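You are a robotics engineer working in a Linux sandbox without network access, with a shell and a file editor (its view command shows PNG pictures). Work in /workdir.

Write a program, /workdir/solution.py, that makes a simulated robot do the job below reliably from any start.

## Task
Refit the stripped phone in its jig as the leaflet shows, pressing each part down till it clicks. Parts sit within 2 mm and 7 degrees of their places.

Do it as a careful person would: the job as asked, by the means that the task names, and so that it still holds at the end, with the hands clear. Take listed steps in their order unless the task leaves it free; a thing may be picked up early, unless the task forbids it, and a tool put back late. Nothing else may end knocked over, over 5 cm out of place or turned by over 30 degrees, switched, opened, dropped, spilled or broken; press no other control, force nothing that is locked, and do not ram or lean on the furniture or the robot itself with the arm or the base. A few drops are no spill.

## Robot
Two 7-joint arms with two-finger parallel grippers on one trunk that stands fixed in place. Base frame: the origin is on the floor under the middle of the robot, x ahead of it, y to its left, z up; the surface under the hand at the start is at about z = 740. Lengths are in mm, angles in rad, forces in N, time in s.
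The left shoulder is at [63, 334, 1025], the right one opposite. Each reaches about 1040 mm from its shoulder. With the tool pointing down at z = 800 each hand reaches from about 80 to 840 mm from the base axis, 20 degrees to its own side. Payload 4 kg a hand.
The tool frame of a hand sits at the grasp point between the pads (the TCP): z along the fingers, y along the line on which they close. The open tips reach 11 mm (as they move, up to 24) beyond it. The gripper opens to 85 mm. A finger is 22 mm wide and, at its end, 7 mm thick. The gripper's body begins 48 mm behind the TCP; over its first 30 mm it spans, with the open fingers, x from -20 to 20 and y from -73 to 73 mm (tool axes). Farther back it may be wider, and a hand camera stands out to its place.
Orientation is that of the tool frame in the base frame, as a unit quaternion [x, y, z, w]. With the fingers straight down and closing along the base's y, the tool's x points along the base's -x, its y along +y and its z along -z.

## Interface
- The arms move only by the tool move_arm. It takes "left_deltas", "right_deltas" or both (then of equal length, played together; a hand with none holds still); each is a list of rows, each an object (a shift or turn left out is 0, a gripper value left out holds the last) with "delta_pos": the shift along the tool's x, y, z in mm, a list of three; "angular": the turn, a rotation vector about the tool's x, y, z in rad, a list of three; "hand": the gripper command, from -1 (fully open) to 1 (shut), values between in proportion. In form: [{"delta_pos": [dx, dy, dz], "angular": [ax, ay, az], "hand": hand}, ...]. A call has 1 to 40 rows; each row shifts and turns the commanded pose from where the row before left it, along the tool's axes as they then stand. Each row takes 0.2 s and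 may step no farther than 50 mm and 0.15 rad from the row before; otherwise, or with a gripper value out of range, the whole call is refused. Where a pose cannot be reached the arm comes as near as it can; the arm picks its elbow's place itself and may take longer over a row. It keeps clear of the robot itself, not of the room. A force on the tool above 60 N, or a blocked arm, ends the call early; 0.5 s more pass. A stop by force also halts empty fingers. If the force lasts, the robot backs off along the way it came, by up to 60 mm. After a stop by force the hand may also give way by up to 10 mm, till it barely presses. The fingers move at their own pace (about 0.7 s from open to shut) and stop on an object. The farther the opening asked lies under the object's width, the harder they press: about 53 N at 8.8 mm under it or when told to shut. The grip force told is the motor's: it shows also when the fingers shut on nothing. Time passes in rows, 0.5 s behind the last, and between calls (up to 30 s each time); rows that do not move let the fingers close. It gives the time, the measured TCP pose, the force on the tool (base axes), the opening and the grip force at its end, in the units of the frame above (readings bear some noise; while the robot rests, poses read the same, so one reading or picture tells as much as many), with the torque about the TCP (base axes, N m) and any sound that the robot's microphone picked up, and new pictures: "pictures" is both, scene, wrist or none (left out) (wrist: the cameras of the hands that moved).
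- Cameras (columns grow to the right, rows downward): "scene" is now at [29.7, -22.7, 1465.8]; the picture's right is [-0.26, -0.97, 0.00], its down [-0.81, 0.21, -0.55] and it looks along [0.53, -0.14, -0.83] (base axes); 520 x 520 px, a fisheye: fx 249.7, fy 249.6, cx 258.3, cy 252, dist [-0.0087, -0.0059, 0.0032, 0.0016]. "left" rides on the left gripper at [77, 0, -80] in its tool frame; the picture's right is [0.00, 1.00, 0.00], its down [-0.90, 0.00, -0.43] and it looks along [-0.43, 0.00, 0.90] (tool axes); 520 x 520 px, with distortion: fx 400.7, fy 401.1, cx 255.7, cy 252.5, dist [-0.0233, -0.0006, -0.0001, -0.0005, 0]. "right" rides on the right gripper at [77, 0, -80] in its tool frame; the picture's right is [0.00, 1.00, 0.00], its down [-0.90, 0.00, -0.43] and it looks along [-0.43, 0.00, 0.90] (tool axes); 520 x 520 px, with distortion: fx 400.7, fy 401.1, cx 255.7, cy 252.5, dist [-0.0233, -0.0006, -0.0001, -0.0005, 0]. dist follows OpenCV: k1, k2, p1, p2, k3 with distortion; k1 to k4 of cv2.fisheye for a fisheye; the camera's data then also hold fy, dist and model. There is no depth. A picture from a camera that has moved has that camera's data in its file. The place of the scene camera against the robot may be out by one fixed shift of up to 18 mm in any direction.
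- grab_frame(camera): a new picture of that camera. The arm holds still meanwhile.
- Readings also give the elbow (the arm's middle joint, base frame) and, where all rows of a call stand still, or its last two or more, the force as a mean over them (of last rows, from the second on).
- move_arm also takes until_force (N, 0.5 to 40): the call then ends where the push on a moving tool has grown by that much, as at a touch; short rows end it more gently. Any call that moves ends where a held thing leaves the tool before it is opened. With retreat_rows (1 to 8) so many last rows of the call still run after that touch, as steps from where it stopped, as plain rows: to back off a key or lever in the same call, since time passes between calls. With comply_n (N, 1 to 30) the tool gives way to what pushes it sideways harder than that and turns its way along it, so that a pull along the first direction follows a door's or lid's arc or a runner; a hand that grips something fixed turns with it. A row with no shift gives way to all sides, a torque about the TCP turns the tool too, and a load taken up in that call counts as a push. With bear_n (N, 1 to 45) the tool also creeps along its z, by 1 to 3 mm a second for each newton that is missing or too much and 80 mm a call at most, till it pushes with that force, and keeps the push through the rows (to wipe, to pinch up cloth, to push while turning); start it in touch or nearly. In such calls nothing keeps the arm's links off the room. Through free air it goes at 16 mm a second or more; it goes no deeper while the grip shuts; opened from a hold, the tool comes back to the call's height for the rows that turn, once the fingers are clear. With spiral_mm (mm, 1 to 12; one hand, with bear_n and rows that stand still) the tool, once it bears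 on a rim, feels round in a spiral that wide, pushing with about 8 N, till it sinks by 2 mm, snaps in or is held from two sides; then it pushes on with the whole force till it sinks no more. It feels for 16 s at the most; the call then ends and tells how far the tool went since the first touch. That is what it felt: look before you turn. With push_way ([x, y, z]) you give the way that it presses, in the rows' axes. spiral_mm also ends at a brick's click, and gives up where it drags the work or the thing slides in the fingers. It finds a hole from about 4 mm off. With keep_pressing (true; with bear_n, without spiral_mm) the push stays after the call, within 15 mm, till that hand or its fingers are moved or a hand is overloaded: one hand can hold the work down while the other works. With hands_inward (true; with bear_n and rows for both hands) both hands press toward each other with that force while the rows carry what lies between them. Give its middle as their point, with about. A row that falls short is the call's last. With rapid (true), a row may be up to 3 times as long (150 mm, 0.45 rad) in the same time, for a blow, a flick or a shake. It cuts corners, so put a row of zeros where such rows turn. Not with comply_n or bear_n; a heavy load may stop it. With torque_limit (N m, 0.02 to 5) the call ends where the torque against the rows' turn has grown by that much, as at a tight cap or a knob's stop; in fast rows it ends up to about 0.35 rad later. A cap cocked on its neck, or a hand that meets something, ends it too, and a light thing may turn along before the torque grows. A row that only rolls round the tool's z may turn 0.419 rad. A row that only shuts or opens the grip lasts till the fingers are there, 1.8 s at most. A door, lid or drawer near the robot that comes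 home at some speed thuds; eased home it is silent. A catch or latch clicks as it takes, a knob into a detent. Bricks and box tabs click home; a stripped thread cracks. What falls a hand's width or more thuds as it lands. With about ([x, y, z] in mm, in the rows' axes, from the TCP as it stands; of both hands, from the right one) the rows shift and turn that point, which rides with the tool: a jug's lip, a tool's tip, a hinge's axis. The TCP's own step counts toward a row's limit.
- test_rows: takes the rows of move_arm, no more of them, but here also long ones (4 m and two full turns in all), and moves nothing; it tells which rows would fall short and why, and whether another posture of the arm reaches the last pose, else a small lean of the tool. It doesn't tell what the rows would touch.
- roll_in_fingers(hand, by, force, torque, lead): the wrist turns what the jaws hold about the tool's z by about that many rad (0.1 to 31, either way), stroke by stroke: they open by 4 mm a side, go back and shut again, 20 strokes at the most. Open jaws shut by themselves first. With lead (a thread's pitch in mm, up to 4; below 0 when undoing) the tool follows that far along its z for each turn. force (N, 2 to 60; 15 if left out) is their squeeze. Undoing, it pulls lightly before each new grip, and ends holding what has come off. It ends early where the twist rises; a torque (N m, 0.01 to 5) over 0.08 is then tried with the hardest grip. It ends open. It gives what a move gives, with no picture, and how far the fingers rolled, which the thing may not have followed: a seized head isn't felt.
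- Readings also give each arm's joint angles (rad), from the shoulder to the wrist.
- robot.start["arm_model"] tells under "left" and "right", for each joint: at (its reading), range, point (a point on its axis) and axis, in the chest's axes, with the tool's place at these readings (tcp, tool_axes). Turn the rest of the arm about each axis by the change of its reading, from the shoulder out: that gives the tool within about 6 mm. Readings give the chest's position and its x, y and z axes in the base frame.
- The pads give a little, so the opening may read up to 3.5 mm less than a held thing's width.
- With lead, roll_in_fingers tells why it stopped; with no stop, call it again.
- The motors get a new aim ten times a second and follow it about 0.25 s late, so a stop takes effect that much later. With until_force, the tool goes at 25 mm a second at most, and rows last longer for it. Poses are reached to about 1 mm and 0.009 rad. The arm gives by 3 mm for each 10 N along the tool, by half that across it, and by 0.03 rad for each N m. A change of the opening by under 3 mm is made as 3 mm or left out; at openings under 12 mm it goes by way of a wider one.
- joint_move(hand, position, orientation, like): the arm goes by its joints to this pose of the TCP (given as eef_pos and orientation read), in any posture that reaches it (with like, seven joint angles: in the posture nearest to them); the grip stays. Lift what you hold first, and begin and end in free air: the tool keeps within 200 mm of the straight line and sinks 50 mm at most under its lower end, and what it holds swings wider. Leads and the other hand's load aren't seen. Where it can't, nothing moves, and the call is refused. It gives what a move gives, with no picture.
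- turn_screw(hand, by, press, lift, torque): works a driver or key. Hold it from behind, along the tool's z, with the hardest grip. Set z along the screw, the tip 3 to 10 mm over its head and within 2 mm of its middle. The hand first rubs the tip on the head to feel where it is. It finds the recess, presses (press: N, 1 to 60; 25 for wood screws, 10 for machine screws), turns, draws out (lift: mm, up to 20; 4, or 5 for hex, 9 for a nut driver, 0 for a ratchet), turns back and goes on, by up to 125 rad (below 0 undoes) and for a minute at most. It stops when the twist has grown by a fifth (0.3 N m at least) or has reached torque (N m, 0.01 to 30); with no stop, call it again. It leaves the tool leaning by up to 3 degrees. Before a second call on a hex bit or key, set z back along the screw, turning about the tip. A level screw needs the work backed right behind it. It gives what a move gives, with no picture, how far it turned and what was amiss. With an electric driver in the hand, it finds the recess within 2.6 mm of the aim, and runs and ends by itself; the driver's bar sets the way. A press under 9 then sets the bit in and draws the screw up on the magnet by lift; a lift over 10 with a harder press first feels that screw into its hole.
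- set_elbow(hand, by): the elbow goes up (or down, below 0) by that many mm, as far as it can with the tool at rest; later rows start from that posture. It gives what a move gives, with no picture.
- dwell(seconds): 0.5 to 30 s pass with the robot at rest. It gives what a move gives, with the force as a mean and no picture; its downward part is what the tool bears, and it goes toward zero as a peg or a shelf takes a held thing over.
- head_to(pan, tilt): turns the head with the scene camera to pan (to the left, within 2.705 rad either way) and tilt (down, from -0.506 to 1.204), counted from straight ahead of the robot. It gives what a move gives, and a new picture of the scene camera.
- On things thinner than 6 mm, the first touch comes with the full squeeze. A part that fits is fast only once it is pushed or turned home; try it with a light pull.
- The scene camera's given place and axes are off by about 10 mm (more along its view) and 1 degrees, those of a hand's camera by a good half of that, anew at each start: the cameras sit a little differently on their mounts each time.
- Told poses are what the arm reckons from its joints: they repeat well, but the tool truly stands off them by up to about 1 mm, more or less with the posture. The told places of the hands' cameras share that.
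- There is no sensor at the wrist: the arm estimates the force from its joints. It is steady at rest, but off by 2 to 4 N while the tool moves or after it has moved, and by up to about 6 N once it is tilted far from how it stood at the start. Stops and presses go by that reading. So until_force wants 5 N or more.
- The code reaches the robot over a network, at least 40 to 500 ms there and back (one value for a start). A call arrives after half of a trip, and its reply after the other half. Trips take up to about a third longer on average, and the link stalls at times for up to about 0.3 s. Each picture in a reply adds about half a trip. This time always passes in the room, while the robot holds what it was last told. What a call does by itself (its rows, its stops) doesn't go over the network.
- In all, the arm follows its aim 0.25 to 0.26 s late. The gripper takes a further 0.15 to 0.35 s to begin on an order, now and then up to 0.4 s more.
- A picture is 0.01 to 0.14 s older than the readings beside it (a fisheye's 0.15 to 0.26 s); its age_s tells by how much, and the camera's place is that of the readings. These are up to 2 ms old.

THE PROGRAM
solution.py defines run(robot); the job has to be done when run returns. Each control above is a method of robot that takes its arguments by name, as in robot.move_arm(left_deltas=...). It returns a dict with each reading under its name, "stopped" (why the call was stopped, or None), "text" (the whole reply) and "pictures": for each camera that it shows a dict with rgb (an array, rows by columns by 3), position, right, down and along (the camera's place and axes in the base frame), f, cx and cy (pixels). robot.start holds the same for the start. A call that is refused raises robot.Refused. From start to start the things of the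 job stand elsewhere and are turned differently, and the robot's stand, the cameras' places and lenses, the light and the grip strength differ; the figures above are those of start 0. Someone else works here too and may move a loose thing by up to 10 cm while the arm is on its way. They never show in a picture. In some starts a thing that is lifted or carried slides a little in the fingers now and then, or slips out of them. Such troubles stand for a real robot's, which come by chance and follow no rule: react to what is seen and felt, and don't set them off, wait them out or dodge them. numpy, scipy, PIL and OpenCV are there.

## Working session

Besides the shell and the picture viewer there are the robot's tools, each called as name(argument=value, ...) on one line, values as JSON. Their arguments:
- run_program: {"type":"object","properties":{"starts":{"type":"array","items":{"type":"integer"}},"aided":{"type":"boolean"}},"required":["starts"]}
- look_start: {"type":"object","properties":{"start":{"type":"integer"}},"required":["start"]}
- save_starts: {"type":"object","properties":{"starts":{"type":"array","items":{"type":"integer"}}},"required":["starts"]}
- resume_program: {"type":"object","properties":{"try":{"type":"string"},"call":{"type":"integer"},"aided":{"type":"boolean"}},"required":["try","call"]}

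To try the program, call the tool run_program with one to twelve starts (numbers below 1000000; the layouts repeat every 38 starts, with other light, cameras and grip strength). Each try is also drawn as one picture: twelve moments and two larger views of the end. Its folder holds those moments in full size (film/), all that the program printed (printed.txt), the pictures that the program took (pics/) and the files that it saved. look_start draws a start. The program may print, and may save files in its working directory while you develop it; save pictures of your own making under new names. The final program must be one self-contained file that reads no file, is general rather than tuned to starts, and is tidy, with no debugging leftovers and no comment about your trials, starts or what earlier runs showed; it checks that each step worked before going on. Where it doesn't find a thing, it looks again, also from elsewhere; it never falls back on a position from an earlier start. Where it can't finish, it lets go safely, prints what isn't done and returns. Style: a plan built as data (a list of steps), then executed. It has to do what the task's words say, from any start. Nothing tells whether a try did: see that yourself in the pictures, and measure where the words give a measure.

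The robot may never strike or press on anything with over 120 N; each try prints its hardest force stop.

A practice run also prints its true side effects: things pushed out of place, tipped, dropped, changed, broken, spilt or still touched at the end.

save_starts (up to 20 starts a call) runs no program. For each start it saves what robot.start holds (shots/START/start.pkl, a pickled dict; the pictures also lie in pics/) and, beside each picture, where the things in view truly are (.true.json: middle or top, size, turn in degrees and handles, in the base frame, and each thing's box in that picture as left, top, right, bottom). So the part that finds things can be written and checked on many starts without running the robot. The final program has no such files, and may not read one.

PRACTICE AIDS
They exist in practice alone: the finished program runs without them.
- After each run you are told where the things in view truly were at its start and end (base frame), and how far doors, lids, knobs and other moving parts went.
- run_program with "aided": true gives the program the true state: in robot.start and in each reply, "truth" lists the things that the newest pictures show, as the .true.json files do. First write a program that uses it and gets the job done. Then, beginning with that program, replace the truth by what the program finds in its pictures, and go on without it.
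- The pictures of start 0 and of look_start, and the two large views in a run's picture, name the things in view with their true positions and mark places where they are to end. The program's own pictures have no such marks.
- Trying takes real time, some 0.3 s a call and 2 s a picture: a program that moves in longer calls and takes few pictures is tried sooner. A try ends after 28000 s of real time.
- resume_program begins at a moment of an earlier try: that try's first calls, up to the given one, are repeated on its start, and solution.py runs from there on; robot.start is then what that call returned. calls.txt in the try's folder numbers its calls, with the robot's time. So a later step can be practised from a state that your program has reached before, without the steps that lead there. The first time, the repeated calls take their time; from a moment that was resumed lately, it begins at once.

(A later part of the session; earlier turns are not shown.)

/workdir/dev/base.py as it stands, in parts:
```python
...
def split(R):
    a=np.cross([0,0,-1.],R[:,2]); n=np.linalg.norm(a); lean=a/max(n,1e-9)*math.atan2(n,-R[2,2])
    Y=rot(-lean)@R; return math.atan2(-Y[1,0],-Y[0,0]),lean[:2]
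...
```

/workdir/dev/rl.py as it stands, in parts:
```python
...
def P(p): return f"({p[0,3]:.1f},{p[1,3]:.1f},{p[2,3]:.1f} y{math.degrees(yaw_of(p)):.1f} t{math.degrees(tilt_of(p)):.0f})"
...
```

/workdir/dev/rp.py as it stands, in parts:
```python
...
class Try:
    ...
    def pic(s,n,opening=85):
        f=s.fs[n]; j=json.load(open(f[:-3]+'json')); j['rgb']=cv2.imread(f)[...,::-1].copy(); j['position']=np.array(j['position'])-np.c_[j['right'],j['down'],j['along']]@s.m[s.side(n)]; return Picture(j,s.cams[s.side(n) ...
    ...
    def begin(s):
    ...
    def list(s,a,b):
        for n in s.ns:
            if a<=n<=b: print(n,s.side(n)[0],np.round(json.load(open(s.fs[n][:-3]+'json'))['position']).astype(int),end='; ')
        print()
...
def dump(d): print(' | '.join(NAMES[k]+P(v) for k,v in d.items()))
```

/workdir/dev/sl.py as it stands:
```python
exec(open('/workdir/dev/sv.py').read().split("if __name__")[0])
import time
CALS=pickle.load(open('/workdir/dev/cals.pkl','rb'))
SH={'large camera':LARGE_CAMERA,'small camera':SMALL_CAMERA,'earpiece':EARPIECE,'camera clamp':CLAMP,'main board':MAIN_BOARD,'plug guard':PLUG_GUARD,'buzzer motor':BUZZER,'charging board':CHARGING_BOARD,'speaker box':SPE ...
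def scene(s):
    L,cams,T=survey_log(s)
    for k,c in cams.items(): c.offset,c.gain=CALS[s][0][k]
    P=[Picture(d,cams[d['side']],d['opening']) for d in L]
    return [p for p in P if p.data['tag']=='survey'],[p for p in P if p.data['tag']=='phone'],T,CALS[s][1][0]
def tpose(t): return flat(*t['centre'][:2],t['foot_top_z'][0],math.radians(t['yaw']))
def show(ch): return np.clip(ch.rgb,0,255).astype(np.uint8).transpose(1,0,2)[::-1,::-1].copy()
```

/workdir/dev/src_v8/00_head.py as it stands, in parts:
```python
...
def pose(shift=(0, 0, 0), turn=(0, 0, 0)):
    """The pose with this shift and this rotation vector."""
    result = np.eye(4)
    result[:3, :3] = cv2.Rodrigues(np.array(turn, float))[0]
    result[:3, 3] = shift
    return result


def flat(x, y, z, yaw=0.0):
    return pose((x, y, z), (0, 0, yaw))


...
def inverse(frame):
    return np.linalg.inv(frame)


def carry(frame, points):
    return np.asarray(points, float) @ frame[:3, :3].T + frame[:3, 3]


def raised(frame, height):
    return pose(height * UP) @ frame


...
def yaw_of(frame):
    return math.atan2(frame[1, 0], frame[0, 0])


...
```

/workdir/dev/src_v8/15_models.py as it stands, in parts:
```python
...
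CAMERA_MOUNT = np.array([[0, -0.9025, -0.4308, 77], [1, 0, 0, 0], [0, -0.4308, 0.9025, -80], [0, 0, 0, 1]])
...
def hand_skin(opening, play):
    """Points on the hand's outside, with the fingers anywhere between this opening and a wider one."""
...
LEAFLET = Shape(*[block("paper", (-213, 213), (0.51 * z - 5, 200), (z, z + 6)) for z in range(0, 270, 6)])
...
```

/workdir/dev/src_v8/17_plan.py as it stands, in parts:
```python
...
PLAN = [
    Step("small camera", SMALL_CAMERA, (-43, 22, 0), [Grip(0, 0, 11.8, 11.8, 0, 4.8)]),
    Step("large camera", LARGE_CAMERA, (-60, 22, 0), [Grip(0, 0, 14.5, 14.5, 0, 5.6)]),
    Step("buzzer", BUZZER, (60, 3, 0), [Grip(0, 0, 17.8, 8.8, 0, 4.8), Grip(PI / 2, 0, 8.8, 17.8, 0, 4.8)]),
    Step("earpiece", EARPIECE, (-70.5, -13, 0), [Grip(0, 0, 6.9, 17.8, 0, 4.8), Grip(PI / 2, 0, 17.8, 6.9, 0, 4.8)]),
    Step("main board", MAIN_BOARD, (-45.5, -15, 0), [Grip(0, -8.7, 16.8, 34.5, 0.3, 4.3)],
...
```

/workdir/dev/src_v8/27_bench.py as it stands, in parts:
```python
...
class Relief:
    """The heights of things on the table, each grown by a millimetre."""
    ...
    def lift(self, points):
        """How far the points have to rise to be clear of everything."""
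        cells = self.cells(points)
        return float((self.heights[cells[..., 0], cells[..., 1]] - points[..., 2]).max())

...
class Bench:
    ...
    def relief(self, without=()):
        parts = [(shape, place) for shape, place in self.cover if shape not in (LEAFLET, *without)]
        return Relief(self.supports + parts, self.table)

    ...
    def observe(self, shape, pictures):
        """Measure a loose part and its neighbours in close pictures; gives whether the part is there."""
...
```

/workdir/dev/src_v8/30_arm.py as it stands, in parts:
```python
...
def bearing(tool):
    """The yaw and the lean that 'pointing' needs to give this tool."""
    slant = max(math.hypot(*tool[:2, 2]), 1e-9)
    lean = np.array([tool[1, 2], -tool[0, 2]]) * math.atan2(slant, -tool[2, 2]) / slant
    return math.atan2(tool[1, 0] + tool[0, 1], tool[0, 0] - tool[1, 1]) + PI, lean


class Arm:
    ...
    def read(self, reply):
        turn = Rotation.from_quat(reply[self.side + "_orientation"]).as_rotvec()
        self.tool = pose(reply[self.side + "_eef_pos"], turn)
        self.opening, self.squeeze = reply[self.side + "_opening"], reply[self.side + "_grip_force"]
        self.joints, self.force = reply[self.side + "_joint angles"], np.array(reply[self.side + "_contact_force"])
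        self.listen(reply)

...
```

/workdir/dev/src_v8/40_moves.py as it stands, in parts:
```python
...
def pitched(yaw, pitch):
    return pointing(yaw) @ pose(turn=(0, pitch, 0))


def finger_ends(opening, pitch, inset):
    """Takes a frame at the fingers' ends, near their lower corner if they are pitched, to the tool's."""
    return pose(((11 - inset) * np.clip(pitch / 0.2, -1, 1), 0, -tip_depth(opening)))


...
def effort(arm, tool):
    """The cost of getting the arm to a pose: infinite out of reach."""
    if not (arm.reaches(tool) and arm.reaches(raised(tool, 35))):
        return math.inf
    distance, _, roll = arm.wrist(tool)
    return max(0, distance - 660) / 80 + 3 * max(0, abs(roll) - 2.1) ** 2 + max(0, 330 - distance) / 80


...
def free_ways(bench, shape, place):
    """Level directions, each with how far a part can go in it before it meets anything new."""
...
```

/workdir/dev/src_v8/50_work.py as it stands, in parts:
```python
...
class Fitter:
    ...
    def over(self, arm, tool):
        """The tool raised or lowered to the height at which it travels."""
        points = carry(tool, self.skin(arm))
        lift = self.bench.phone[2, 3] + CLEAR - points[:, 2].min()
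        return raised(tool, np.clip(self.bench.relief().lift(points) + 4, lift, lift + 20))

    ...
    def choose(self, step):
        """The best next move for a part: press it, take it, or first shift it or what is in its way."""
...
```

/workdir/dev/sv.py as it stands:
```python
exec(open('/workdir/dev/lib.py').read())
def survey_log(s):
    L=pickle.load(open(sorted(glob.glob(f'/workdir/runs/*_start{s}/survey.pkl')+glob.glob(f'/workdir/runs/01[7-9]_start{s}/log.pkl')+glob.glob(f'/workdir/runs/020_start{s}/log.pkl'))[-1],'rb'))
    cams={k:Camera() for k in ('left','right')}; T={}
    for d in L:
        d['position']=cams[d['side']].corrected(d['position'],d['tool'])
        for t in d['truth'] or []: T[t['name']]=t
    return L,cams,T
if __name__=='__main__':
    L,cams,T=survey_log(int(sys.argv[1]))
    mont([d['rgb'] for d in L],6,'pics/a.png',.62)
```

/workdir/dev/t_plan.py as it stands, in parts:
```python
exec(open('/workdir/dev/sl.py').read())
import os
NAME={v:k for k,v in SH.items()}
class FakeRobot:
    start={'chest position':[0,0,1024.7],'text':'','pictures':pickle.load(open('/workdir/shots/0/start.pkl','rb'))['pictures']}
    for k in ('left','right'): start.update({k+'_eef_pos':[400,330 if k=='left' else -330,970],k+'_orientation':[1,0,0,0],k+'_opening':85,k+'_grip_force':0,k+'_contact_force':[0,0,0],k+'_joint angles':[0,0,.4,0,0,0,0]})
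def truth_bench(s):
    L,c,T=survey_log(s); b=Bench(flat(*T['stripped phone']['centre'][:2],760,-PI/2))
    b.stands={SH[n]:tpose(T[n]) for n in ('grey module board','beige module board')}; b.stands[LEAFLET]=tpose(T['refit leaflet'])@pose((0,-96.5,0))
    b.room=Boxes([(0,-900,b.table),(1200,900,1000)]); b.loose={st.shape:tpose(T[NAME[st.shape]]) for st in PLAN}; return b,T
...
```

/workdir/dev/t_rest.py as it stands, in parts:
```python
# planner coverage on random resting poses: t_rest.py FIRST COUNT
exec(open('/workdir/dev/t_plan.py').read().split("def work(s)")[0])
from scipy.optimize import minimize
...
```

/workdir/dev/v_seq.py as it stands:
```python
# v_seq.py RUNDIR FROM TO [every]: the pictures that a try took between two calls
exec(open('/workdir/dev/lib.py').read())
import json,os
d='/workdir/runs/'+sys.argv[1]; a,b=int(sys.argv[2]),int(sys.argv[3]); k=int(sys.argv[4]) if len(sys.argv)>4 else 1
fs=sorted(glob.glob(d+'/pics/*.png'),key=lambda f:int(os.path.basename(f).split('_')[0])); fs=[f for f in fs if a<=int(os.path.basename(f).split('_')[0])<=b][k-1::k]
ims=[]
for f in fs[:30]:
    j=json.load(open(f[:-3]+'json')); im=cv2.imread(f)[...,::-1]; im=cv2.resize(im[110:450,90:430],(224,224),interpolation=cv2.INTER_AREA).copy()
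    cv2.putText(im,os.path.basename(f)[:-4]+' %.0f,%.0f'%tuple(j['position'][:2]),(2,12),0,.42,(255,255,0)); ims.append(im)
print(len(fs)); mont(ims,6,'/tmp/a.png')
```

View /workdir/runs/045_start318/film.png

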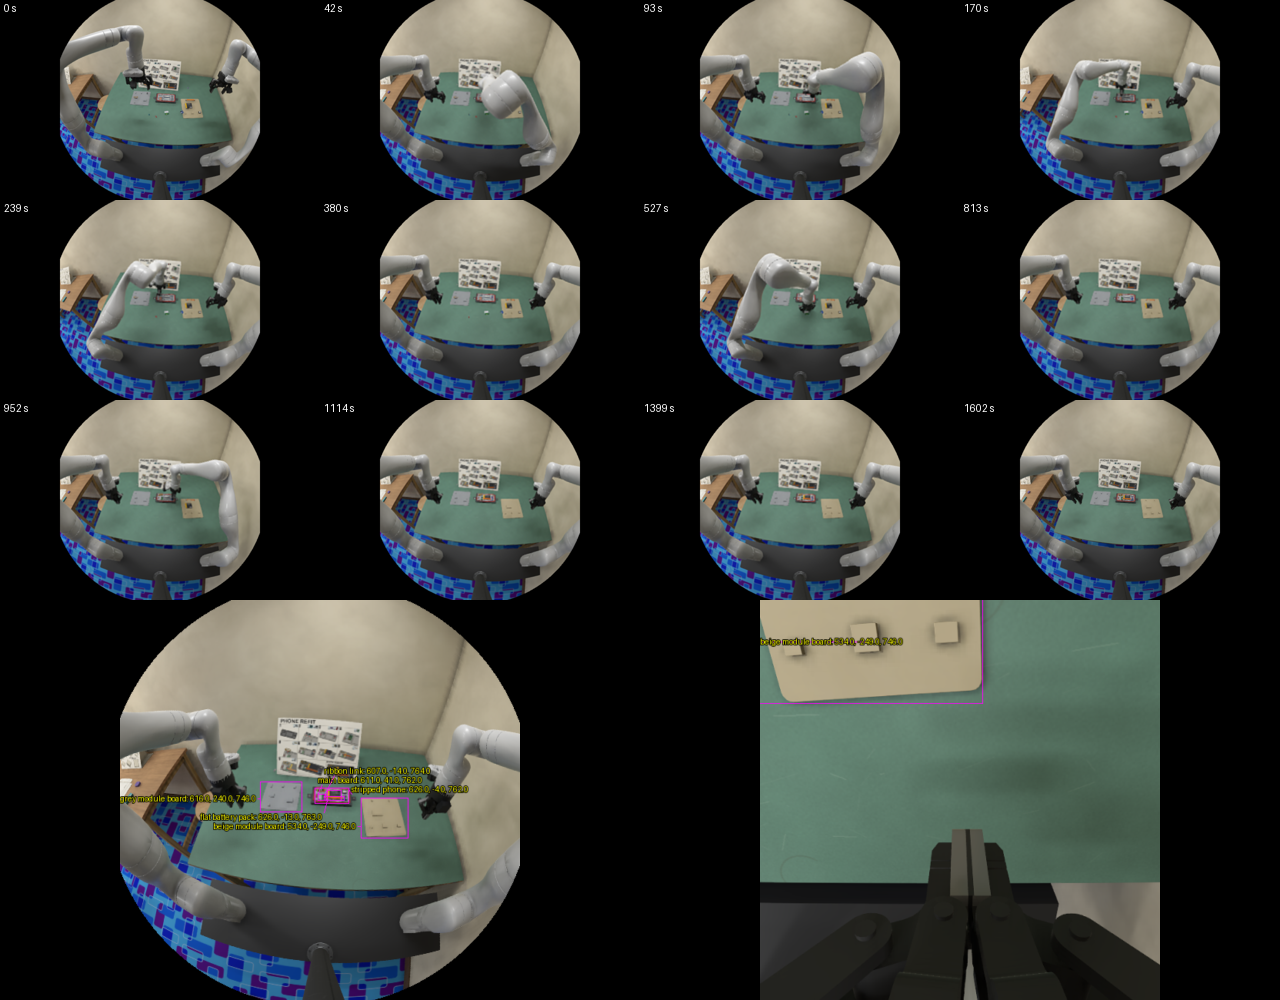

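```bash
cd /workdir; awk '$2>1080 && $2<1260' runs/045_start318/calls.txt | awk '{printf "%s %s %s; ", $1,$2,$4}'; echo; python3 - <<'E'
exec(open('/workdir/dev/rp.py').read())
t=Try('045_start318'); t.list(560,726)
b,P_=t.begin(); dump(b.stands)
L,c,T=None,None,None
E
cat dev/src/27_bench.py
```

```text
578 1086.8 move_arm; 579 1087.7 joint_move; 580 1089.2 move_arm; 581 1090.2 move_arm; 582 1093.9 move_arm; 583 1095.1 move_arm; 584 1096.4 move_arm; 585 1098.4 move_arm; 586 1100.2 move_arm; 587 1101.7 move_arm; 588 1102.9 move_arm; 589 1113.8 move_arm; 590 1114.7 joint_move; 591 1115.9 move_arm; 592 1117.0 move_arm; 593 1120.3 move_arm; 594 1120.5 grab_frame; 595 1132.6 move_arm; 596 1133.6 joint_move; 597 1136.9 move_arm; 598 1137.1 grab_frame; 599 1138.7 move_arm; 600 1138.8 grab_frame; 601 1152.6 move_arm; 602 1153.9 joint_move; 603 1155.4 move_arm; 604 1156.4 move_arm; 605 1159.7 move_arm; 606 1161.2 move_arm; 607 1164.1 move_arm; 608 1166.0 move_arm; 609 1167.2 move_arm; 610 1168.9 move_arm; 611 1180.1 move_arm; 612 1181.3 joint_move; 613 1183.0 move_arm; 614 1184.1 move_arm; 615 1187.4 move_arm; 616 1187.5 grab_frame; 617 1198.6 move_arm; 618 1199.6 joint_move; 619 1202.9 move_arm; 620 1203.1 grab_frame; 621 1214.0 move_arm; 622 1215.0 joint_move; 623 1218.3 move_arm; 624 1218.5 grab_frame; 625 1229.5 move_arm; 626 1230.5 joint_move; 627 1233.8 move_arm; 628 1233.9 grab_frame; 629 1244.1 move_arm; 630 1245.1 joint_move; 631 1248.4 move_arm; 632 1248.6 grab_frame; 633 1259.2 move_arm; 
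563 r [ 550 -190  872]; 565 r [ 546 -140  873]; 573 r [626  66 875]; 576 r [626  67 862]; 583 r [627  15 872]; 586 r [628  65 872]; 605 r [ 616 -179  886]; 607 r [ 612 -129  886]; 616 r [608 104 887]; 619 r [608 104 876]; 628 r [608  15 878]; 630 r [607  64 879]; 648 l [767 368 929]; 652 l [786 380 909]; 654 l [811 337 909]; 671 l [774 378 929]; 675 l [773 377 929]; 679 l [774 377 929]; 683 l [774 376 929]; 688 l [774 377 929]; 692 l [773 377 929]; 696 l [774 377 930]; 700 l [774 377 930]; 704 l [774 377 929]; 709 l [774 376 929]; 713 l [774 378 929]; 717 l [774 376 929]; 721 l [774 376 929]; 725 l [773 377 929]; 
leaflet(752.0,87.0,740.1 y-93.4 t0) | grey(615.5,238.8,740.1 y-89.9 t0) | beige(535.1,-247.6,740.1 y-86.5 t0)
# ---------------------------------------------------------------- the table and what lies on it

class Relief:
    """The heights of things on the table, each grown by a millimetre."""
    CELL, CORNER, CELLS = 0.5, np.array([200.0, -600.0]), (1900, 2400)

    def __init__(self, things, table):
        self.table, self.heights = table, np.full(self.CELLS, table, np.float32)
        boxes = [box for shape, place in things
                 for box in carry(place, (shape.solids.diced if abs(place[2, 2]) < 0.998 else shape.solids).vertices)]
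        for box in sorted(boxes, key=lambda box: box[:, 2].max()):
            outline = cv2.convexHull(np.ascontiguousarray(self.cells(box)[:, ::-1]))
            cv2.fillConvexPoly(self.heights, outline, float(box[:, 2].max()))
        self.heights = cv2.dilate(self.heights, cv2.getStructuringElement(cv2.MORPH_ELLIPSE, (5, 5)))

    def cells(self, points):
        cells = (points[..., :2] - self.CORNER) / self.CELL + 0.5
        return np.clip(cells, 0, np.subtract(self.CELLS, 1)).astype(np.int32)

    def lift(self, points):
        """How far the points have to rise to be clear of everything."""
        cells = self.cells(points)
        return float((self.heights[cells[..., 0], cells[..., 1]] - points[..., 2]).max())

    def free_spots(self, radius):
        """Places in front of the robot with bare mat for that radius around them."""
        room = cv2.distanceTransform((self.heights <= self.table + 0.5).astype(np.uint8), cv2.DIST_L2, 3) * self.CELL
        spots = np.mgrid[400:721:10.0, -400:401:10.0].reshape(2, -1).T
        return spots[room[tuple(self.cells(spots).T)] > radius]


class Bench:
    """What is known of the things on the table."""

    def __init__(self, phone):
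        self.phone, self.table = phone, phone[2, 3] - 20
        self.room, self.stands, self.loose, self.leads, self.fitted = None, {}, {}, {}, []
        self.missed = {step.shape: [] for step in PLAN}     # where a close look did not show the part

    def seat(self, step):
        return self.phone @ pose(step.seat)

    def fitted_near(self, step):
        """The fitted parts, the nearest to a part's seat first."""
        return sorted(self.fitted, key=lambda other: math.dist(other.seat, step.seat) - other.shape.size.max() / 2)

    @property
    def cover(self):
        """The things that may hide a part, as (shape, pose)."""
        leaflet = [(shape, place) for shape, place in self.stands.items() if shape is LEAFLET]
        return leaflet + list(self.loose.items()) + [(step.shape, self.seat(step)) for step in self.fitted]

    @property
    def supports(self):
        return [(JIG, self.phone)] + list(self.stands.items())

    def relief(self, without=()):
        parts = [(shape, place) for shape, place in self.cover if shape not in (LEAFLET, *without)]
        return Relief(self.supports + parts, self.table)

    def others(self, shape):
        return [thing for thing in self.cover if thing[0] is not shape]

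    def underlay(self, shape, place, things, shifts=((0, 0),)):
        """Points of a part, shifted each way, and the height of the table or of the things at each."""
        points = np.concatenate([carry(place, shape.solids.skin(4)) + (x, y, 0) for x, y in shifts])
        heights = np.full(len(points), self.table)
        for other, frame in things:
            if other is not LEAFLET and norm((frame - place)[:2, 3]) < 200:
                heights = np.maximum(heights, frame[2, 3] + other.top(carry(inverse(frame), points)[:, :2])[1])
        return points, heights

    def gap(self, shape, place):
        """How far a part stands over the surface that it seems to lie on."""
        fitted = [(step.shape, self.seat(step)) for step in self.fitted]
        points, heights = self.underlay(shape, place, self.supports + fitted)
        return min(np.unique(points[:, 2].min() - heights), key=abs)

    def doubt(self, shape, place):
        """How much speaks against a part lying so: it may be sunk in, float, be overturned or lean on nothing."""
        slant = np.sort(abs(place[2, :3]))[1] > 1e-3
        if slant and norm(place[2, :2] * shape.size) < 2.5:
            return 1.0
        if any(step.shape is shape and (abs((self.seat(step) - place)[:3, 3]) < 4).all() for step in PLAN):
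            return 0.12 * (tilt_of(place) > 0.01)
        things = self.supports + self.others(shape)
        core = carry(place, shape.paint[0] * (1, 1, 0) + UP * shape.height * (0.35 if tilt_of(place) > 2 else 0.65))
        sunk = np.any([other.solids.hold(carry(inverse(frame), core)) for other, frame in things], 0)
        points, heights = self.underlay(shape, place, things, product((-2, 2), repeat=2))
        if (sunk | ~self.room.hold(core)).mean() > 0.4 or (points[:, 2] - heights).min() > 6:
            return 1.0
        overturned, afloat, propped = tilt_of(place) > 1.2, self.gap(shape, place) > 3, np.ptp(heights) > 1
        return 0.12 * overturned + 0.22 * afloat + slant * (0.03 if propped else 0.12)

    def chart_stands(self, pictures):
        """Find the mat's extent, the leaflet and the two boards."""
        chart = Chart(pictures, flat(680, 0, self.table + 2), (720, 1200), 3.0)
        mat = (chart.match("mat") > 0.5) & chart.seen
        x, y = (axis[mat.sum(index) > 0.25 * mat.sum(index).max()] for index, axis in enumerate(chart.axes))
        self.room = Boxes([(680 + x.min(), y.min(), self.table), (1200, y.max(), 1000)])
        self.stands = {}
        score, foot = chart.spot(LEAFLET_FOOT, yaws=np.arange(-0.6, 0.6, 0.012) - PI / 2)[0]
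        if score > 1.1:
            self.stands[LEAFLET] = flat(*foot[:2, 3], self.table, yaw_of(foot))
        for board in (GREY_BOARD, BEIGE_BOARD):
            score, place = chart.spot(board)[0]
            if score > 1.1:
                starts = [flat(*place[:2, 3], self.table, yaw_of(place) + turn) for turn in (0, PI)]
                finds = [fit_shape(pictures, board, start, [3, 3, 0.01, 1e-5, 1e-5, 0.05], self.cover)
                         for start in starts]
                self.stands[board] = best_of(Find(score + chart.spot(board, 1, [yaw_of(place)])[0][0], place)
                                             for score, place in finds).place

    def chart_parts(self, pictures, shapes, screens=()):
        """List the likely places of these parts: first as lying flat, then those that are left as lying anyhow."""
        self.loose = {shape: place for shape, place in self.loose.items() if shape not in shapes}
        for anyhow in (False, True):
            sought = [shape for shape in SEARCH_ORDER if shape in shapes and shape not in self.loose]
            for shape, spots in self.spots(pictures, sought, screens).items():
                finds = self.sift(shape, spots, pictures if anyhow else [], [*self.cover, *screens])
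                finds = distinct(sorted(finds, key=lambda find: -find.score))
                self.leads[shape] = [find for find, least in zip(finds, (0.2, 0.3, 0.35)) if find.score > least]
                if anyhow or best_of(finds).score > SURE:
                    self.next_lead(shape)

    def spots(self, pictures, shapes, screens):
        """For each part, the places (score, pose, picture) that look most like it, but for those behind screens."""
        spots = {shape: [] for shape in shapes}
        for picture in pictures if shapes else []:
            frame, level = picture.frame, self.table + 10
            middle = frame[:3, 3] + frame[:3, 2] * (level - frame[2, 3]) / frame[2, 2]
            plane = flat(middle[0] + 20, middle[1], level)
            fine, coarse = (Chart([picture], plane, (380, 360), cell, [*self.cover, *screens]) for cell in (1.25, 2.5))
            for shape in shapes:
                chart = coarse if shape.size.max() > 25 else fine
                spots[shape] += [(*spot, picture) for spot in chart.spot(shape, 6)]
        return spots

    def sift(self, shape, spots, pictures, cover):
        """Fit the part to the best spots; while no fit is sure, measure it there and at the pedestals."""
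        def doubt(place):
            misses = sum(norm((place - empty)[:2, 3]) < 12 for empty in self.missed[shape])
            return self.doubt(shape, place) + 0.2 * misses

        finds = []
        for _, place, picture in sorted(spots, key=lambda spot: -spot[0]):
            if len(finds) < 50 and likeness(picture, shape, place, cover)[1] > 0.35:
                ray, ground = place[:3, 3] - picture.frame[:3, 3], self.underlay(shape, place, self.supports)[1].max()
                place = pose(-ray * (place[2, 3] - ground) / ray[2]) @ place
                score, place = fit_shape([picture], shape, place, [2, 2, 0.01, 1e-5, 1e-5, 0.1], cover, (4, 3, 2, 1.5))
                finds += [Find(score - doubt(place), place)] if doubt(place) < 1 else []
        props = [Find(0, frame @ flat(*piece.outline.mean(0), piece.high - 3))
                 for board, frame in self.stands.items() if board is not LEAFLET for piece in board.pieces[1:]]
        for _, place in distinct(finds)[:8] + props:
            if best_of(finds).score < SURE:
                views = sorted(pictures, key=lambda picture: norm((picture.frame - place)[:3, 3]))
                views = [picture for picture in views if likeness(picture, shape, place, cover)[1] > 0.35][:2]
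                finds += [measure(views, shape, place, cover, doubt)] if views else []
        return finds

    def next_lead(self, shape):
        """Take the part to lie at the best place not yet looked at, if there is one."""
        self.loose.pop(shape, None)
        if self.leads[shape]:
            score, self.loose[shape] = self.leads[shape].pop(0)
            if score > SURE:
                self.leads[shape] = []

    def miss(self, shape):
        """Note that a part is not where it was taken to lie."""
        self.missed[shape].append(self.loose[shape])
        self.next_lead(shape)

    def release(self, shape, place):
        """Note a part as let go at this pose, from where it tips flat and sinks onto what is under it."""
        tip = wrap(tilt_of(place), PI)
        if 0.1 < abs(tip) < 1.35:
            foot = min(carry(place, shape.solids.vertices).reshape(-1, 3), key=lambda corner: corner[2])
            axis = np.cross(place[:3, 2], UP)
            place = pose(foot, axis / norm(axis) * tip) @ pose(-foot) @ place
        points, heights = self.underlay(shape, place, self.supports + self.others(shape))
        self.loose[shape] = raised(place, -max(0, (points[:, 2] - heights).min() - 2))

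    def misfit(self, step, place):
        """How far a corner of a part, lying so, is off its seat along or across the phone."""
        offset = inverse(self.seat(step)) @ place
        corners = np.c_[[step.shape.low, step.shape.high, *step.shape.high * [(1, -1), (-1, 1)]], np.zeros(4)]
        offset = flat(*offset[:3, 3], wrap(yaw_of(offset), 2 * PI / step.shape.symmetry))
        return abs(carry(offset, corners) - corners)[:, :2].max()

    def track_phone(self, picture, cover):
        """The phone's pose, by its own edges and those of the fitted parts: it has some play in its jig."""
        things = [(PHONE, np.eye(4))] + [(step.shape, pose(step.seat)) for step in self.fitted]
        finds = [Find(0.3, self.phone)]
        for shift in ((0, 0), (-2.5, 0), (2.5, 0), (0, -2.5), (0, 2.5)):
            start = flat(*self.phone[:2, 3] + shift, self.table + 20, yaw_of(self.phone))
            frame = inverse(picture.frame) @ start
            values, _, share = adjust([(picture, shape) for shape, _ in things],
                                      lambda values: [frame @ nudge(values) @ seat for _, seat in things],
                                      [1.5, 1.5, 0.3, 1e-6, 1e-6, 0.015], (6, 4, 3, 2, 1.5), cover)
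            finds.append(Find(share - 0.02 * any(shift), start @ nudge(values)))
        return best_of(finds).place

    def track_boards(self, pictures, near):
        """Follow the board near a place in close pictures: the boards are light and may have been shifted."""
        for board, place in self.stands.items():
            if board is not LEAFLET and norm((place - near)[:2, 3]) < 150:
                spread, reaches = [3, 3, 0.01, 1e-5, 1e-5, 0.03], (14, 9, 6, 4, 2.5, 2)
                finds = [fit_shape(pictures, board, place @ flat(x, y, 0), spread, self.cover, reaches)
                         for x, y in product((0, -9, 9), repeat=2)]
                score, found = max(finds, key=lambda find: find.score - 0.005 * norm((find.place - place)[:2, 3]))
                if score > 0.25:
                    self.stands[board] = found

    def over_phone(self, place):
        return (abs(carry(inverse(self.phone), place[:3, 3])[:2]) < (80, 40)).all()

    def observe(self, shape, pictures):
        """Measure a loose part and its neighbours in close pictures; gives whether the part is there."""
        guess = self.loose[shape]
        if self.over_phone(guess):
            self.phone = self.track_phone(pictures[-1], self.cover)
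            for picture in pictures[:-1]:
                picture.told = self.phone @ inverse(self.track_phone(picture, self.cover)) @ picture.told
        else:
            self.track_boards(pictures, guess)
        score, place = measure(pictures, shape, guess, self.others(shape), lambda place: self.doubt(shape, place))
        if score < 0.35:
            return False
        gap = self.gap(shape, place)
        if abs(gap) < 2.7 and not self.over_phone(place):
            ray = place[:3, 3] - np.mean([picture.frame[:3, 3] for picture in pictures], 0)
            place = pose(-0.8 * gap * ray / ray[2]) @ place
        self.loose[shape], self.leads[shape], self.missed[shape] = place, [], []
        for other, where in list(self.loose.items()):
            if other is not shape and norm((where - place)[:2, 3]) < other.size.max() / 2 + 50:
                score, where = fit_shape(pictures, other, where, [2, 2, 0.3, 1e-3, 1e-3, 0.05], self.cover)
                if score > 0.4:
                    self.loose[other] = where
        return True

    def observe_held(self, shape, held, picture):
        """Measure how a part sits in the fingers, and the phone under it; gives a find of its pose in the tool."""
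        tool = picture.frame @ picture.camera.fingers
        expected, size = tool @ held, shape.size.max() + 24
        chart = Chart([picture], expected @ pose(shape.face * UP), (size, size), max(0.5, size / 100))
        spots = [spot for _, spot in chart.spot(shape, 2, np.arange(-1, 2) * 0.04)]
        finds = [fit_shape([picture], shape, start, [1, 1, 0.03, 0.01, 0.01, 0.05], self.cover)
                 for start in [expected] + spots]
        score, place = max(finds, key=lambda find: find.score - 0.03 * norm((find.place - expected)[:3, 3]))
        place = place if score > 0.22 else expected
        self.phone = self.track_phone(picture, self.cover + [(shape, place)])
        return Find(score, inverse(tool) @ place)
```

```bash
cd /workdir; cat dev/src/10_shape.py | sed -n 1,200p | grep -n "def \|class " ; grep -n "LEAFLET" -A6 dev/src/15_models.py | head -60; grep -n "def gripper" -B2 -A50 dev/src/15_models.py; python3 dev/v_seq.py 045_start318 640 690
```

```text
7:def prism(colour, outline, z):
13:def block(colour, x, y, z):
17:def disc(colour, x, y, radius, z):
22:def span(middle, size):
26:class Boxes:
29:    def __init__(self, corners):
33:    def vertices(self):
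38:    def diced(self):
43:    def hold(self, points):
47:    def hide(self, points, eye, margin):
55:    def skin(self, step):
65:class Shape:
68:    def __init__(self, *pieces, rounding=0.0, symmetry=1, grounds=GROUNDS):
79:    def top(self, places):
90:    def paint(self):
100:    def tumbled(self):
118:    def edges(self):
143:    def pattern(self, cell):
166:    def turned_pattern(self, cell, yaw):
115:LEAFLET_FOOT = Shape(block("paper", (-210, 210), (0, 12), (0, 1)), grounds=("mat",))
116:LEAFLET = Shape(*[block("paper", (-213, 213), (0.51 * z - 5, 200), (z, z + 6)) for z in range(0, 270, 6)])
117-
118-SMALL_CAMERA = Shape(slab("teal", 11.7, 11.7, (0, 4.8)), disc("black", 0, 0, 4.35, 5.3), symmetry=4)
119-LARGE_CAMERA = Shape(slab("silver", 14.5, 14.5, (0, 5.6)), disc("black", 0, 0, 5.35, 6.3), symmetry=4)
120-BUZZER = Shape(slab("silver", 17.8, 8.8, (0, 4.8)), slab("purple", 12.3, 6.8, 4.9), symmetry=2)
121-EARPIECE = Shape(slab("red", 6.9, 17.8, (0, 4.8)), slab("black", 3.6, 12.8, 5), rounding=1.2, symmetry=2)
122-MAIN_BOARD = Shape(
10-
11-@lru_cache(maxsize=None)
12:def gripper(opening):
13-    """The fingers and their links, in the tool's frame."""
14-    half, tip = opening / 2, tip_depth(opening)
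15-    one = [[(-11, half, tip - 37.5), (11, half + 7, tip)],
16-           [(-8, half + 7, tip - 37.5), (8, half + 13, tip - 4)],
17-           [(-19, half - 2, tip - 60), (19, half + 31, tip - 34)]]
18-    return Boxes(one + [[(low[0], -high[1], low[2]), (high[0], -low[1], high[2])] for low, high in one])
19-
20-
21-@lru_cache(maxsize=None)
22-def hand_skin(opening, play):
23-    """Points on the hand's outside, with the fingers anywhere between this opening and a wider one."""
24-    narrow, wide = gripper(opening).corners, gripper(opening + play).corners
25-    swept = np.stack([np.minimum(narrow, wide)[:, 0], np.maximum(narrow, wide)[:, 1]], 1)
26-    pads = Boxes(swept[[0, 1, 3, 4]]).skin(2.5)
27-    body = Boxes([*swept[[2, 5]], [(-20, -68, -80), (20, 68, -48)], [(-52, -45, -120), (45, 45, -48)],
28-                  [(40, -22, -115), (97, 22, -70)], [(-48, -48, -260), (85, 48, -120)]])
29-    return np.r_[pads[pads[:, 2] > tip_depth(opening) - 11], body.skin(16)]
30-
31-
32-class Fingers:
33-    """The outline of the finger pads against the table, as the hand's camera sees it."""
34-    solids = Boxes([])
35-
36-    def __init__(self, opening):
37-        half, tip = opening / 2, tip_depth(opening)
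38-        rows = []
39-        for side in (-1, 1):
40-            rows += [(-10.6, side * half, z, 0, 0, side) for z in np.arange(tip - 26, tip - 5)]
41-            rows += [(x, side * half, tip, side, 0, 0) for x in np.arange(-6, 7)]
42-            rows += [(10.2, side * (half + y), tip - 1.3, 0, 1, 0) for y in np.arange(1.5, 5.6, 0.4)]
43-        rows = np.array(rows, float)
44-        self.edges = rows[:, :3], rows[:, 3:], np.ones(len(rows)), np.full((len(rows), 3), 0.58)
45-
46-
47-# ---------------------------------------------------------------- the things
48-
49-# Each colour as it looks in full light, with the ranges of its brightness and of its saturation.
50-COLOURS = {
51-    "mat": ((100, 135, 115), (85, 145), (0.16, 0.23)), "grey": ((150, 150, 153), (105, 170), (0, 0.02)),
52-    "beige": ((186, 173, 130), (110, 190), (0.17, 0.28)), "paper": ((195, 198, 178), (150, 225), (0.05, 0.1)),
53-    "floor": ((115, 115, 118), (90, 170), (0, 0.02)), "tape": ((182, 182, 166), (150, 240), (0.04, 0.1)),
54-    "copper": ((175, 110, 65), (80, 170), (0.3, 0.6)), "pink": ((195, 140, 150), (120, 200), (0.15, 0.27)),
55-    "gold": ((200, 182, 105), (100, 230), (0.18, 0.6)), "red": ((165, 76, 68), (60, 150), (0.3, 1.0)),
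56-    "black": ((56, 57, 59), (15, 85), (0, 0.05)), "silver": ((195, 195, 194), (115, 300), (0, 0.03)),
57-    "teal": ((55, 127, 127), (70, 170), (0.25, 0.6)), "purple": ((118, 85, 166), (85, 170), (0.22, 0.45)),
58-    "green": ((48, 103, 62), (45, 160), (0.3, 0.7)), "blue": ((58, 85, 135), (55, 210), (0.25, 0.8)),
59-    "yellow": ((200, 162, 58), (85, 235), (0.45, 1.05)), "orange": ((215, 122, 52), (90, 190), (0.42, 1.05)),
60-}
61-
62-
8
```

View /tmp/a.png

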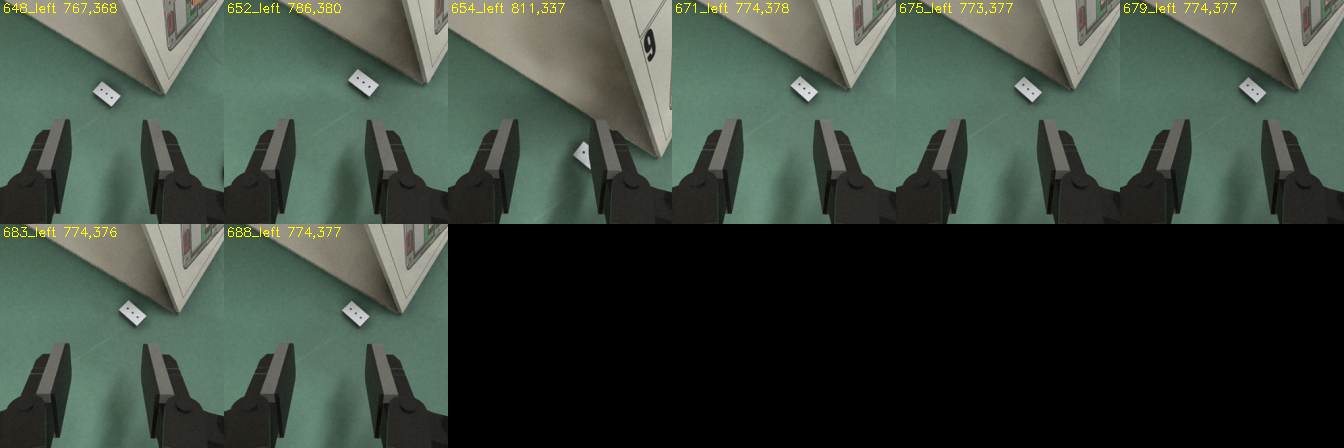

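```bash
cd /workdir; cat > dev/t_318.py <<'E'
exec(open('/workdir/dev/rp.py').read())
src=open('/workdir/dev/t_plan.py').read(); exec(src[src.index('class FakeRobot'):src.index('def truth_bench')])
t=Try('045_start318'); b,P_=t.begin(); b.fitted=PLAN[:-1]; st=PLAN[-1]
f=Fitter(FakeRobot); f.bench=b
for pos,yaw in (((799,315),81),((791,311),77)):
    b.loose={st.shape:flat(*pos,b.table,math.radians(yaw))}; f.tried=[]
    print('in leaflet',carry(inverse(b.stands[LEAFLET]),b.loose[st.shape][:3,3]).round())
    for i in range(4):
        t0=time.time(); m=f.choose(st); m.arm.opening=m.opening; rel=b.relief(); over=f.over(m.arm,m.tool)
        print(m.kind,m.arm.side,round(m.cost,1),P(m.tool),bearing(m.tool),m.shift,'lift',[round(rel.lift(carry(over,hand_skin(o,0))),1) for o in (0,10,20,35)],round(time.time()-t0))
        f.tried+=[m]*2
E
python3 dev/t_318.py
```

```text
in leaflet [-230.   33.    0.]
push left 26.7 (782.1,331.9,767.1 y-45.0 t143) (2.356194490192345, array([-0.46, -0.46])) [ 9.9 -9.9  0. ] lift [-37.9, -37.7, -37.8, -4.0] 8
push left 26.9 (815.1,331.1,767.1 y-60.0 t143) (2.0943951023931953, array([-0.56, -0.32])) [-12.12  -7.     0.  ] lift [-33.0, -27.8, -27.9, -28.8] 8
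push left 29.9 (785.1,339.0,765.9 y-60.0 t134) (2.094395102393195, array([-0.69, -0.4 ])) [  7.   -12.12   0.  ] lift [-33.3, -33.1, -33.2, -34.0] 8
push left 31.9 (815.1,331.1,767.1 y-60.0 t143) (2.0943951023931953, array([-0.56, -0.32])) [-12.12  -7.     0.  ] lift [-33.0, -27.8, -27.9, -28.8] 8
in leaflet [-226.   25.    0.]
push left 27.1 (801.5,332.9,765.9 y-60.0 t134) (2.094395102393195, array([-0.69, -0.4 ])) [-12.12  -7.     0.  ] lift [-33.3, -31.4, -28.0, -28.8] 8
push left 30.2 (774.2,333.4,765.9 y-45.0 t134) (2.356194490192345, array([-0.57, -0.57])) [ 9.9 -9.9  0. ] lift [-33.3, -33.1, -33.2, -13.8] 8
push left 32.8 (808.7,329.9,765.9 y-75.0 t134) (1.8325957145940457, array([-0.77, -0.21])) [-13.52  -3.62   0.  ] lift [-33.3, -29.7, -28.0, -28.8] 8
push left 35.2 (774.2,333.4,765.9 y-45.0 t134) (2.356194490192345, array([-0.57, -0.57])) [ 9.9 -9.9  0. ] lift [-33.3, -33.1, -33.2, -13.8] 8
```

```bash
cd /workdir; cat > dev/t_318.py <<'E'
exec(open('/workdir/dev/rp.py').read())
src=open('/workdir/dev/t_plan.py').read(); exec(src[src.index('class FakeRobot'):src.index('def truth_bench')])
t=Try('045_start318'); b,P_=t.begin(); b.fitted=PLAN[:-1]; st=PLAN[-1]
f=Fitter(FakeRobot); f.bench=b
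for n in (648,652,654,671,675,725):
    p=t.pic(n,35); tool=p.told@inverse(CAMERA_MOUNT); print(n,P(tool),np.round(bearing(tool)[0],2),np.round(bearing(tool)[1],2),b.relief().lift(carry(tool,hand_skin(35,0))))
b.loose={st.shape:flat(799,315,b.table,math.radians(81))}
print(b.observe(st.shape,[t.pic(652,35),t.pic(654,35)])); dump(b.loose)
exec(open('/workdir/dev/sl.py').read())
L,c,T=survey_log(14); print(P(tpose(T['refit leaflet'])@pose((0,-96.5,0))),P(b.stands[LEAFLET]))
place=b.loose[st.shape]; rel=b.relief(without=[st.shape]); skin=hand_skin(0,0); own=Relief([(st.shape,place)],-math.inf); top=carry(place,(0,0,st.shape.height))
arm=f.arms[1]
for pitch in (0.35,.5,.65,.8,.9,1.0,1.1):
    o=[]
    for yaw in np.arange(90,200,7.5):
        e=pitched(math.radians(yaw),pitch)@finger_ends(0,4*pitch,0); on=raised(pose(top)@e,own.lift(carry(pose(top)@e,skin)))
        o.append('%5.0f%s'%(rel.lift(carry(on,skin)),'*' if effort(arm,on)<9 else ' '))
    print(pitch,''.join(o))
print([(np.round(w[:2],1).tolist(),l) for w,l in free_ways(b,st.shape,place)])
E
python3 dev/t_318.py
```

```text
648 (768.6,364.7,818.3 y-59.7 t134) 2.1 [-0.7 -0.4] -54.07890127001883
652 (787.5,376.6,798.1 y-59.5 t134) 2.1 [-0.69 -0.4 ] -33.823133920564715
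654 (812.6,333.4,798.2 y-60.0 t134) 2.09 [-0.7 -0.4] -33.97534943912035
671 (775.4,373.8,817.8 y-59.4 t134) 2.1 [-0.69 -0.4 ] -53.52065768434613
675 (774.9,373.5,818.2 y-59.7 t134) 2.1 [-0.69 -0.41] -53.97518466709391
725 (775.0,373.7,817.8 y-59.9 t134) 2.1 [-0.69 -0.4 ] -53.62263672039626
True
plug guard(798.6,313.6,740.2 y80.7 t0)Traceback (most recent call last):
  File "/workdir/dev/t_318.py", line 10, in <module>
    L,c,T=survey_log(14); print(P(tpose(T['refit leaflet'])@pose((0,-96.5,0))),P(b.stands[LEAFLET]))
                                                                                 ~~~~~~~~^^^^^^^^^
KeyError: <__main__.Shape object at 0x7f7316f6cb90>
```

```bash
cd /workdir; python3 - <<'E'
s=open('dev/t_318.py').read()
s=s.replace("exec(open('/workdir/dev/sl.py').read())\nL,c,T=survey_log(14); print(P(tpose(T['refit leaflet'])@pose((0,-96.5,0))),P(b.stands[LEAFLET]))\n","")
open('dev/t_318.py','w').write(s)
E
python3 dev/t_318.py | tail -9; python3 - <<'E'
exec(open('/workdir/dev/sl.py').read())
L,c,T=survey_log(14); print(P(tpose(T['refit leaflet'])@pose((0,-96.5,0))),T['refit leaflet'])
E
```

```text
plug guard(798.6,313.6,740.2 y80.7 t0)
0.35    92    90    95*   95*   95*   95*   95*   95*   95*   86*   92*   79*   85*   73*   85*
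0.5    81    87    92*   86*   86*   86*   86*   92*   92*   84*   84*   47*   53*   59*   71*
0.65    79    83    77*   77*   77*   77*   77*   83*   71    76    77    34    40    46    58 
0.8    69    69    63*   69*   69*   69*   69*   69    64    68    68    22    28    34    46 
0.9    -5    50    50*   56*   62*   62*   49    55    61    61     4    10    16    28    34 
1.0    -5    -5    -5*   -5*   -5*   -5*   -5    49    49    37    -1     5    11    17    29 
1.1    -1    -1    -1*   -1*   -1*   -1    -1    -1    -1    -1    -1    -0     7    13    24 
[([1.0, 0.0], 160), ([1.0, 0.3], 160), ([0.9, 0.5], 160), ([0.7, 0.7], 160), ([0.5, 0.9], 160), ([0.3, 1.0], 160), ([0.0, 1.0], 160), ([-0.3, 1.0], 160), ([-0.5, 0.9], 160), ([-0.7, 0.7], 160), ([-0.9, 0.5], 160), ([-1.0, 0.3], 160), ([-1.0, 0.0], 85), ([-1.0, -0.3], 30), ([-0.9, -0.5], 15), ([-0.7, -0.7], 10), ([-0.5, -0.9], 10), ([-0.3, -1.0], 5), ([-0.0, -1.0], 5), ([0.3, -1.0], 10), ([0.5, -0.9], 10), ([0.7, -0.7], 10), ([0.9, -0.5], 20), ([1.0, -0.3], 45)]Traceback (most recent call last):
  File "<stdin>", line 2, in <module>
NameError: name 'P' is not defined. Did you mean: 'PI'?
```

```bash
cd /workdir; python3 - <<'E'
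exec(open('/workdir/dev/t_plan.py').read().split("def work")[0])
b,T=truth_bench(14); print(b.stands[LEAFLET][:3,3].round(1),math.degrees(yaw_of(b.stands[LEAFLET])),T['refit leaflet'], T['plug guard'])
f=Fitter(FakeRobot); f.bench=b; st=PLAN[-1]; b.fitted=PLAN[:-1]; b.loose={st.shape:b.loose[st.shape]}
print(carry(inverse(b.stands[LEAFLET]),b.loose[st.shape][:3,3]))
m=f.choose(st); print(m.kind,m.tool[:3,3].round(),bearing(m.tool),m.shift)
E
```

```text
[748.6  83.1 740. ] -93.0 {'name': 'refit leaflet', 'centre': [845.0, 78.0, 873.0], 'size': [420.0, 193.0, 265.0], 'yaw': -93.0, 'tilt': 0, 'foot_top_z': [740.0, 1005.0]} {'name': 'plug guard', 'centre': [799.0, 315.0, 743.0], 'size': [11.0, 19.0, 5.0], 'yaw': 81.0, 'tilt': 0, 'foot_top_z': [740.0, 745.0]}
[-234.27   38.16    0.  ]
drag [796. 320. 771.] (2.0943951023931953, array([-0.56, -0.32])) [-48.3   12.94   0.  ]
```

```bash
cd /workdir; python3 dev/v_seq.py 045_start321 150 900 2; grep -c . runs/045_start321/calls.txt
```

```text
88
742
```

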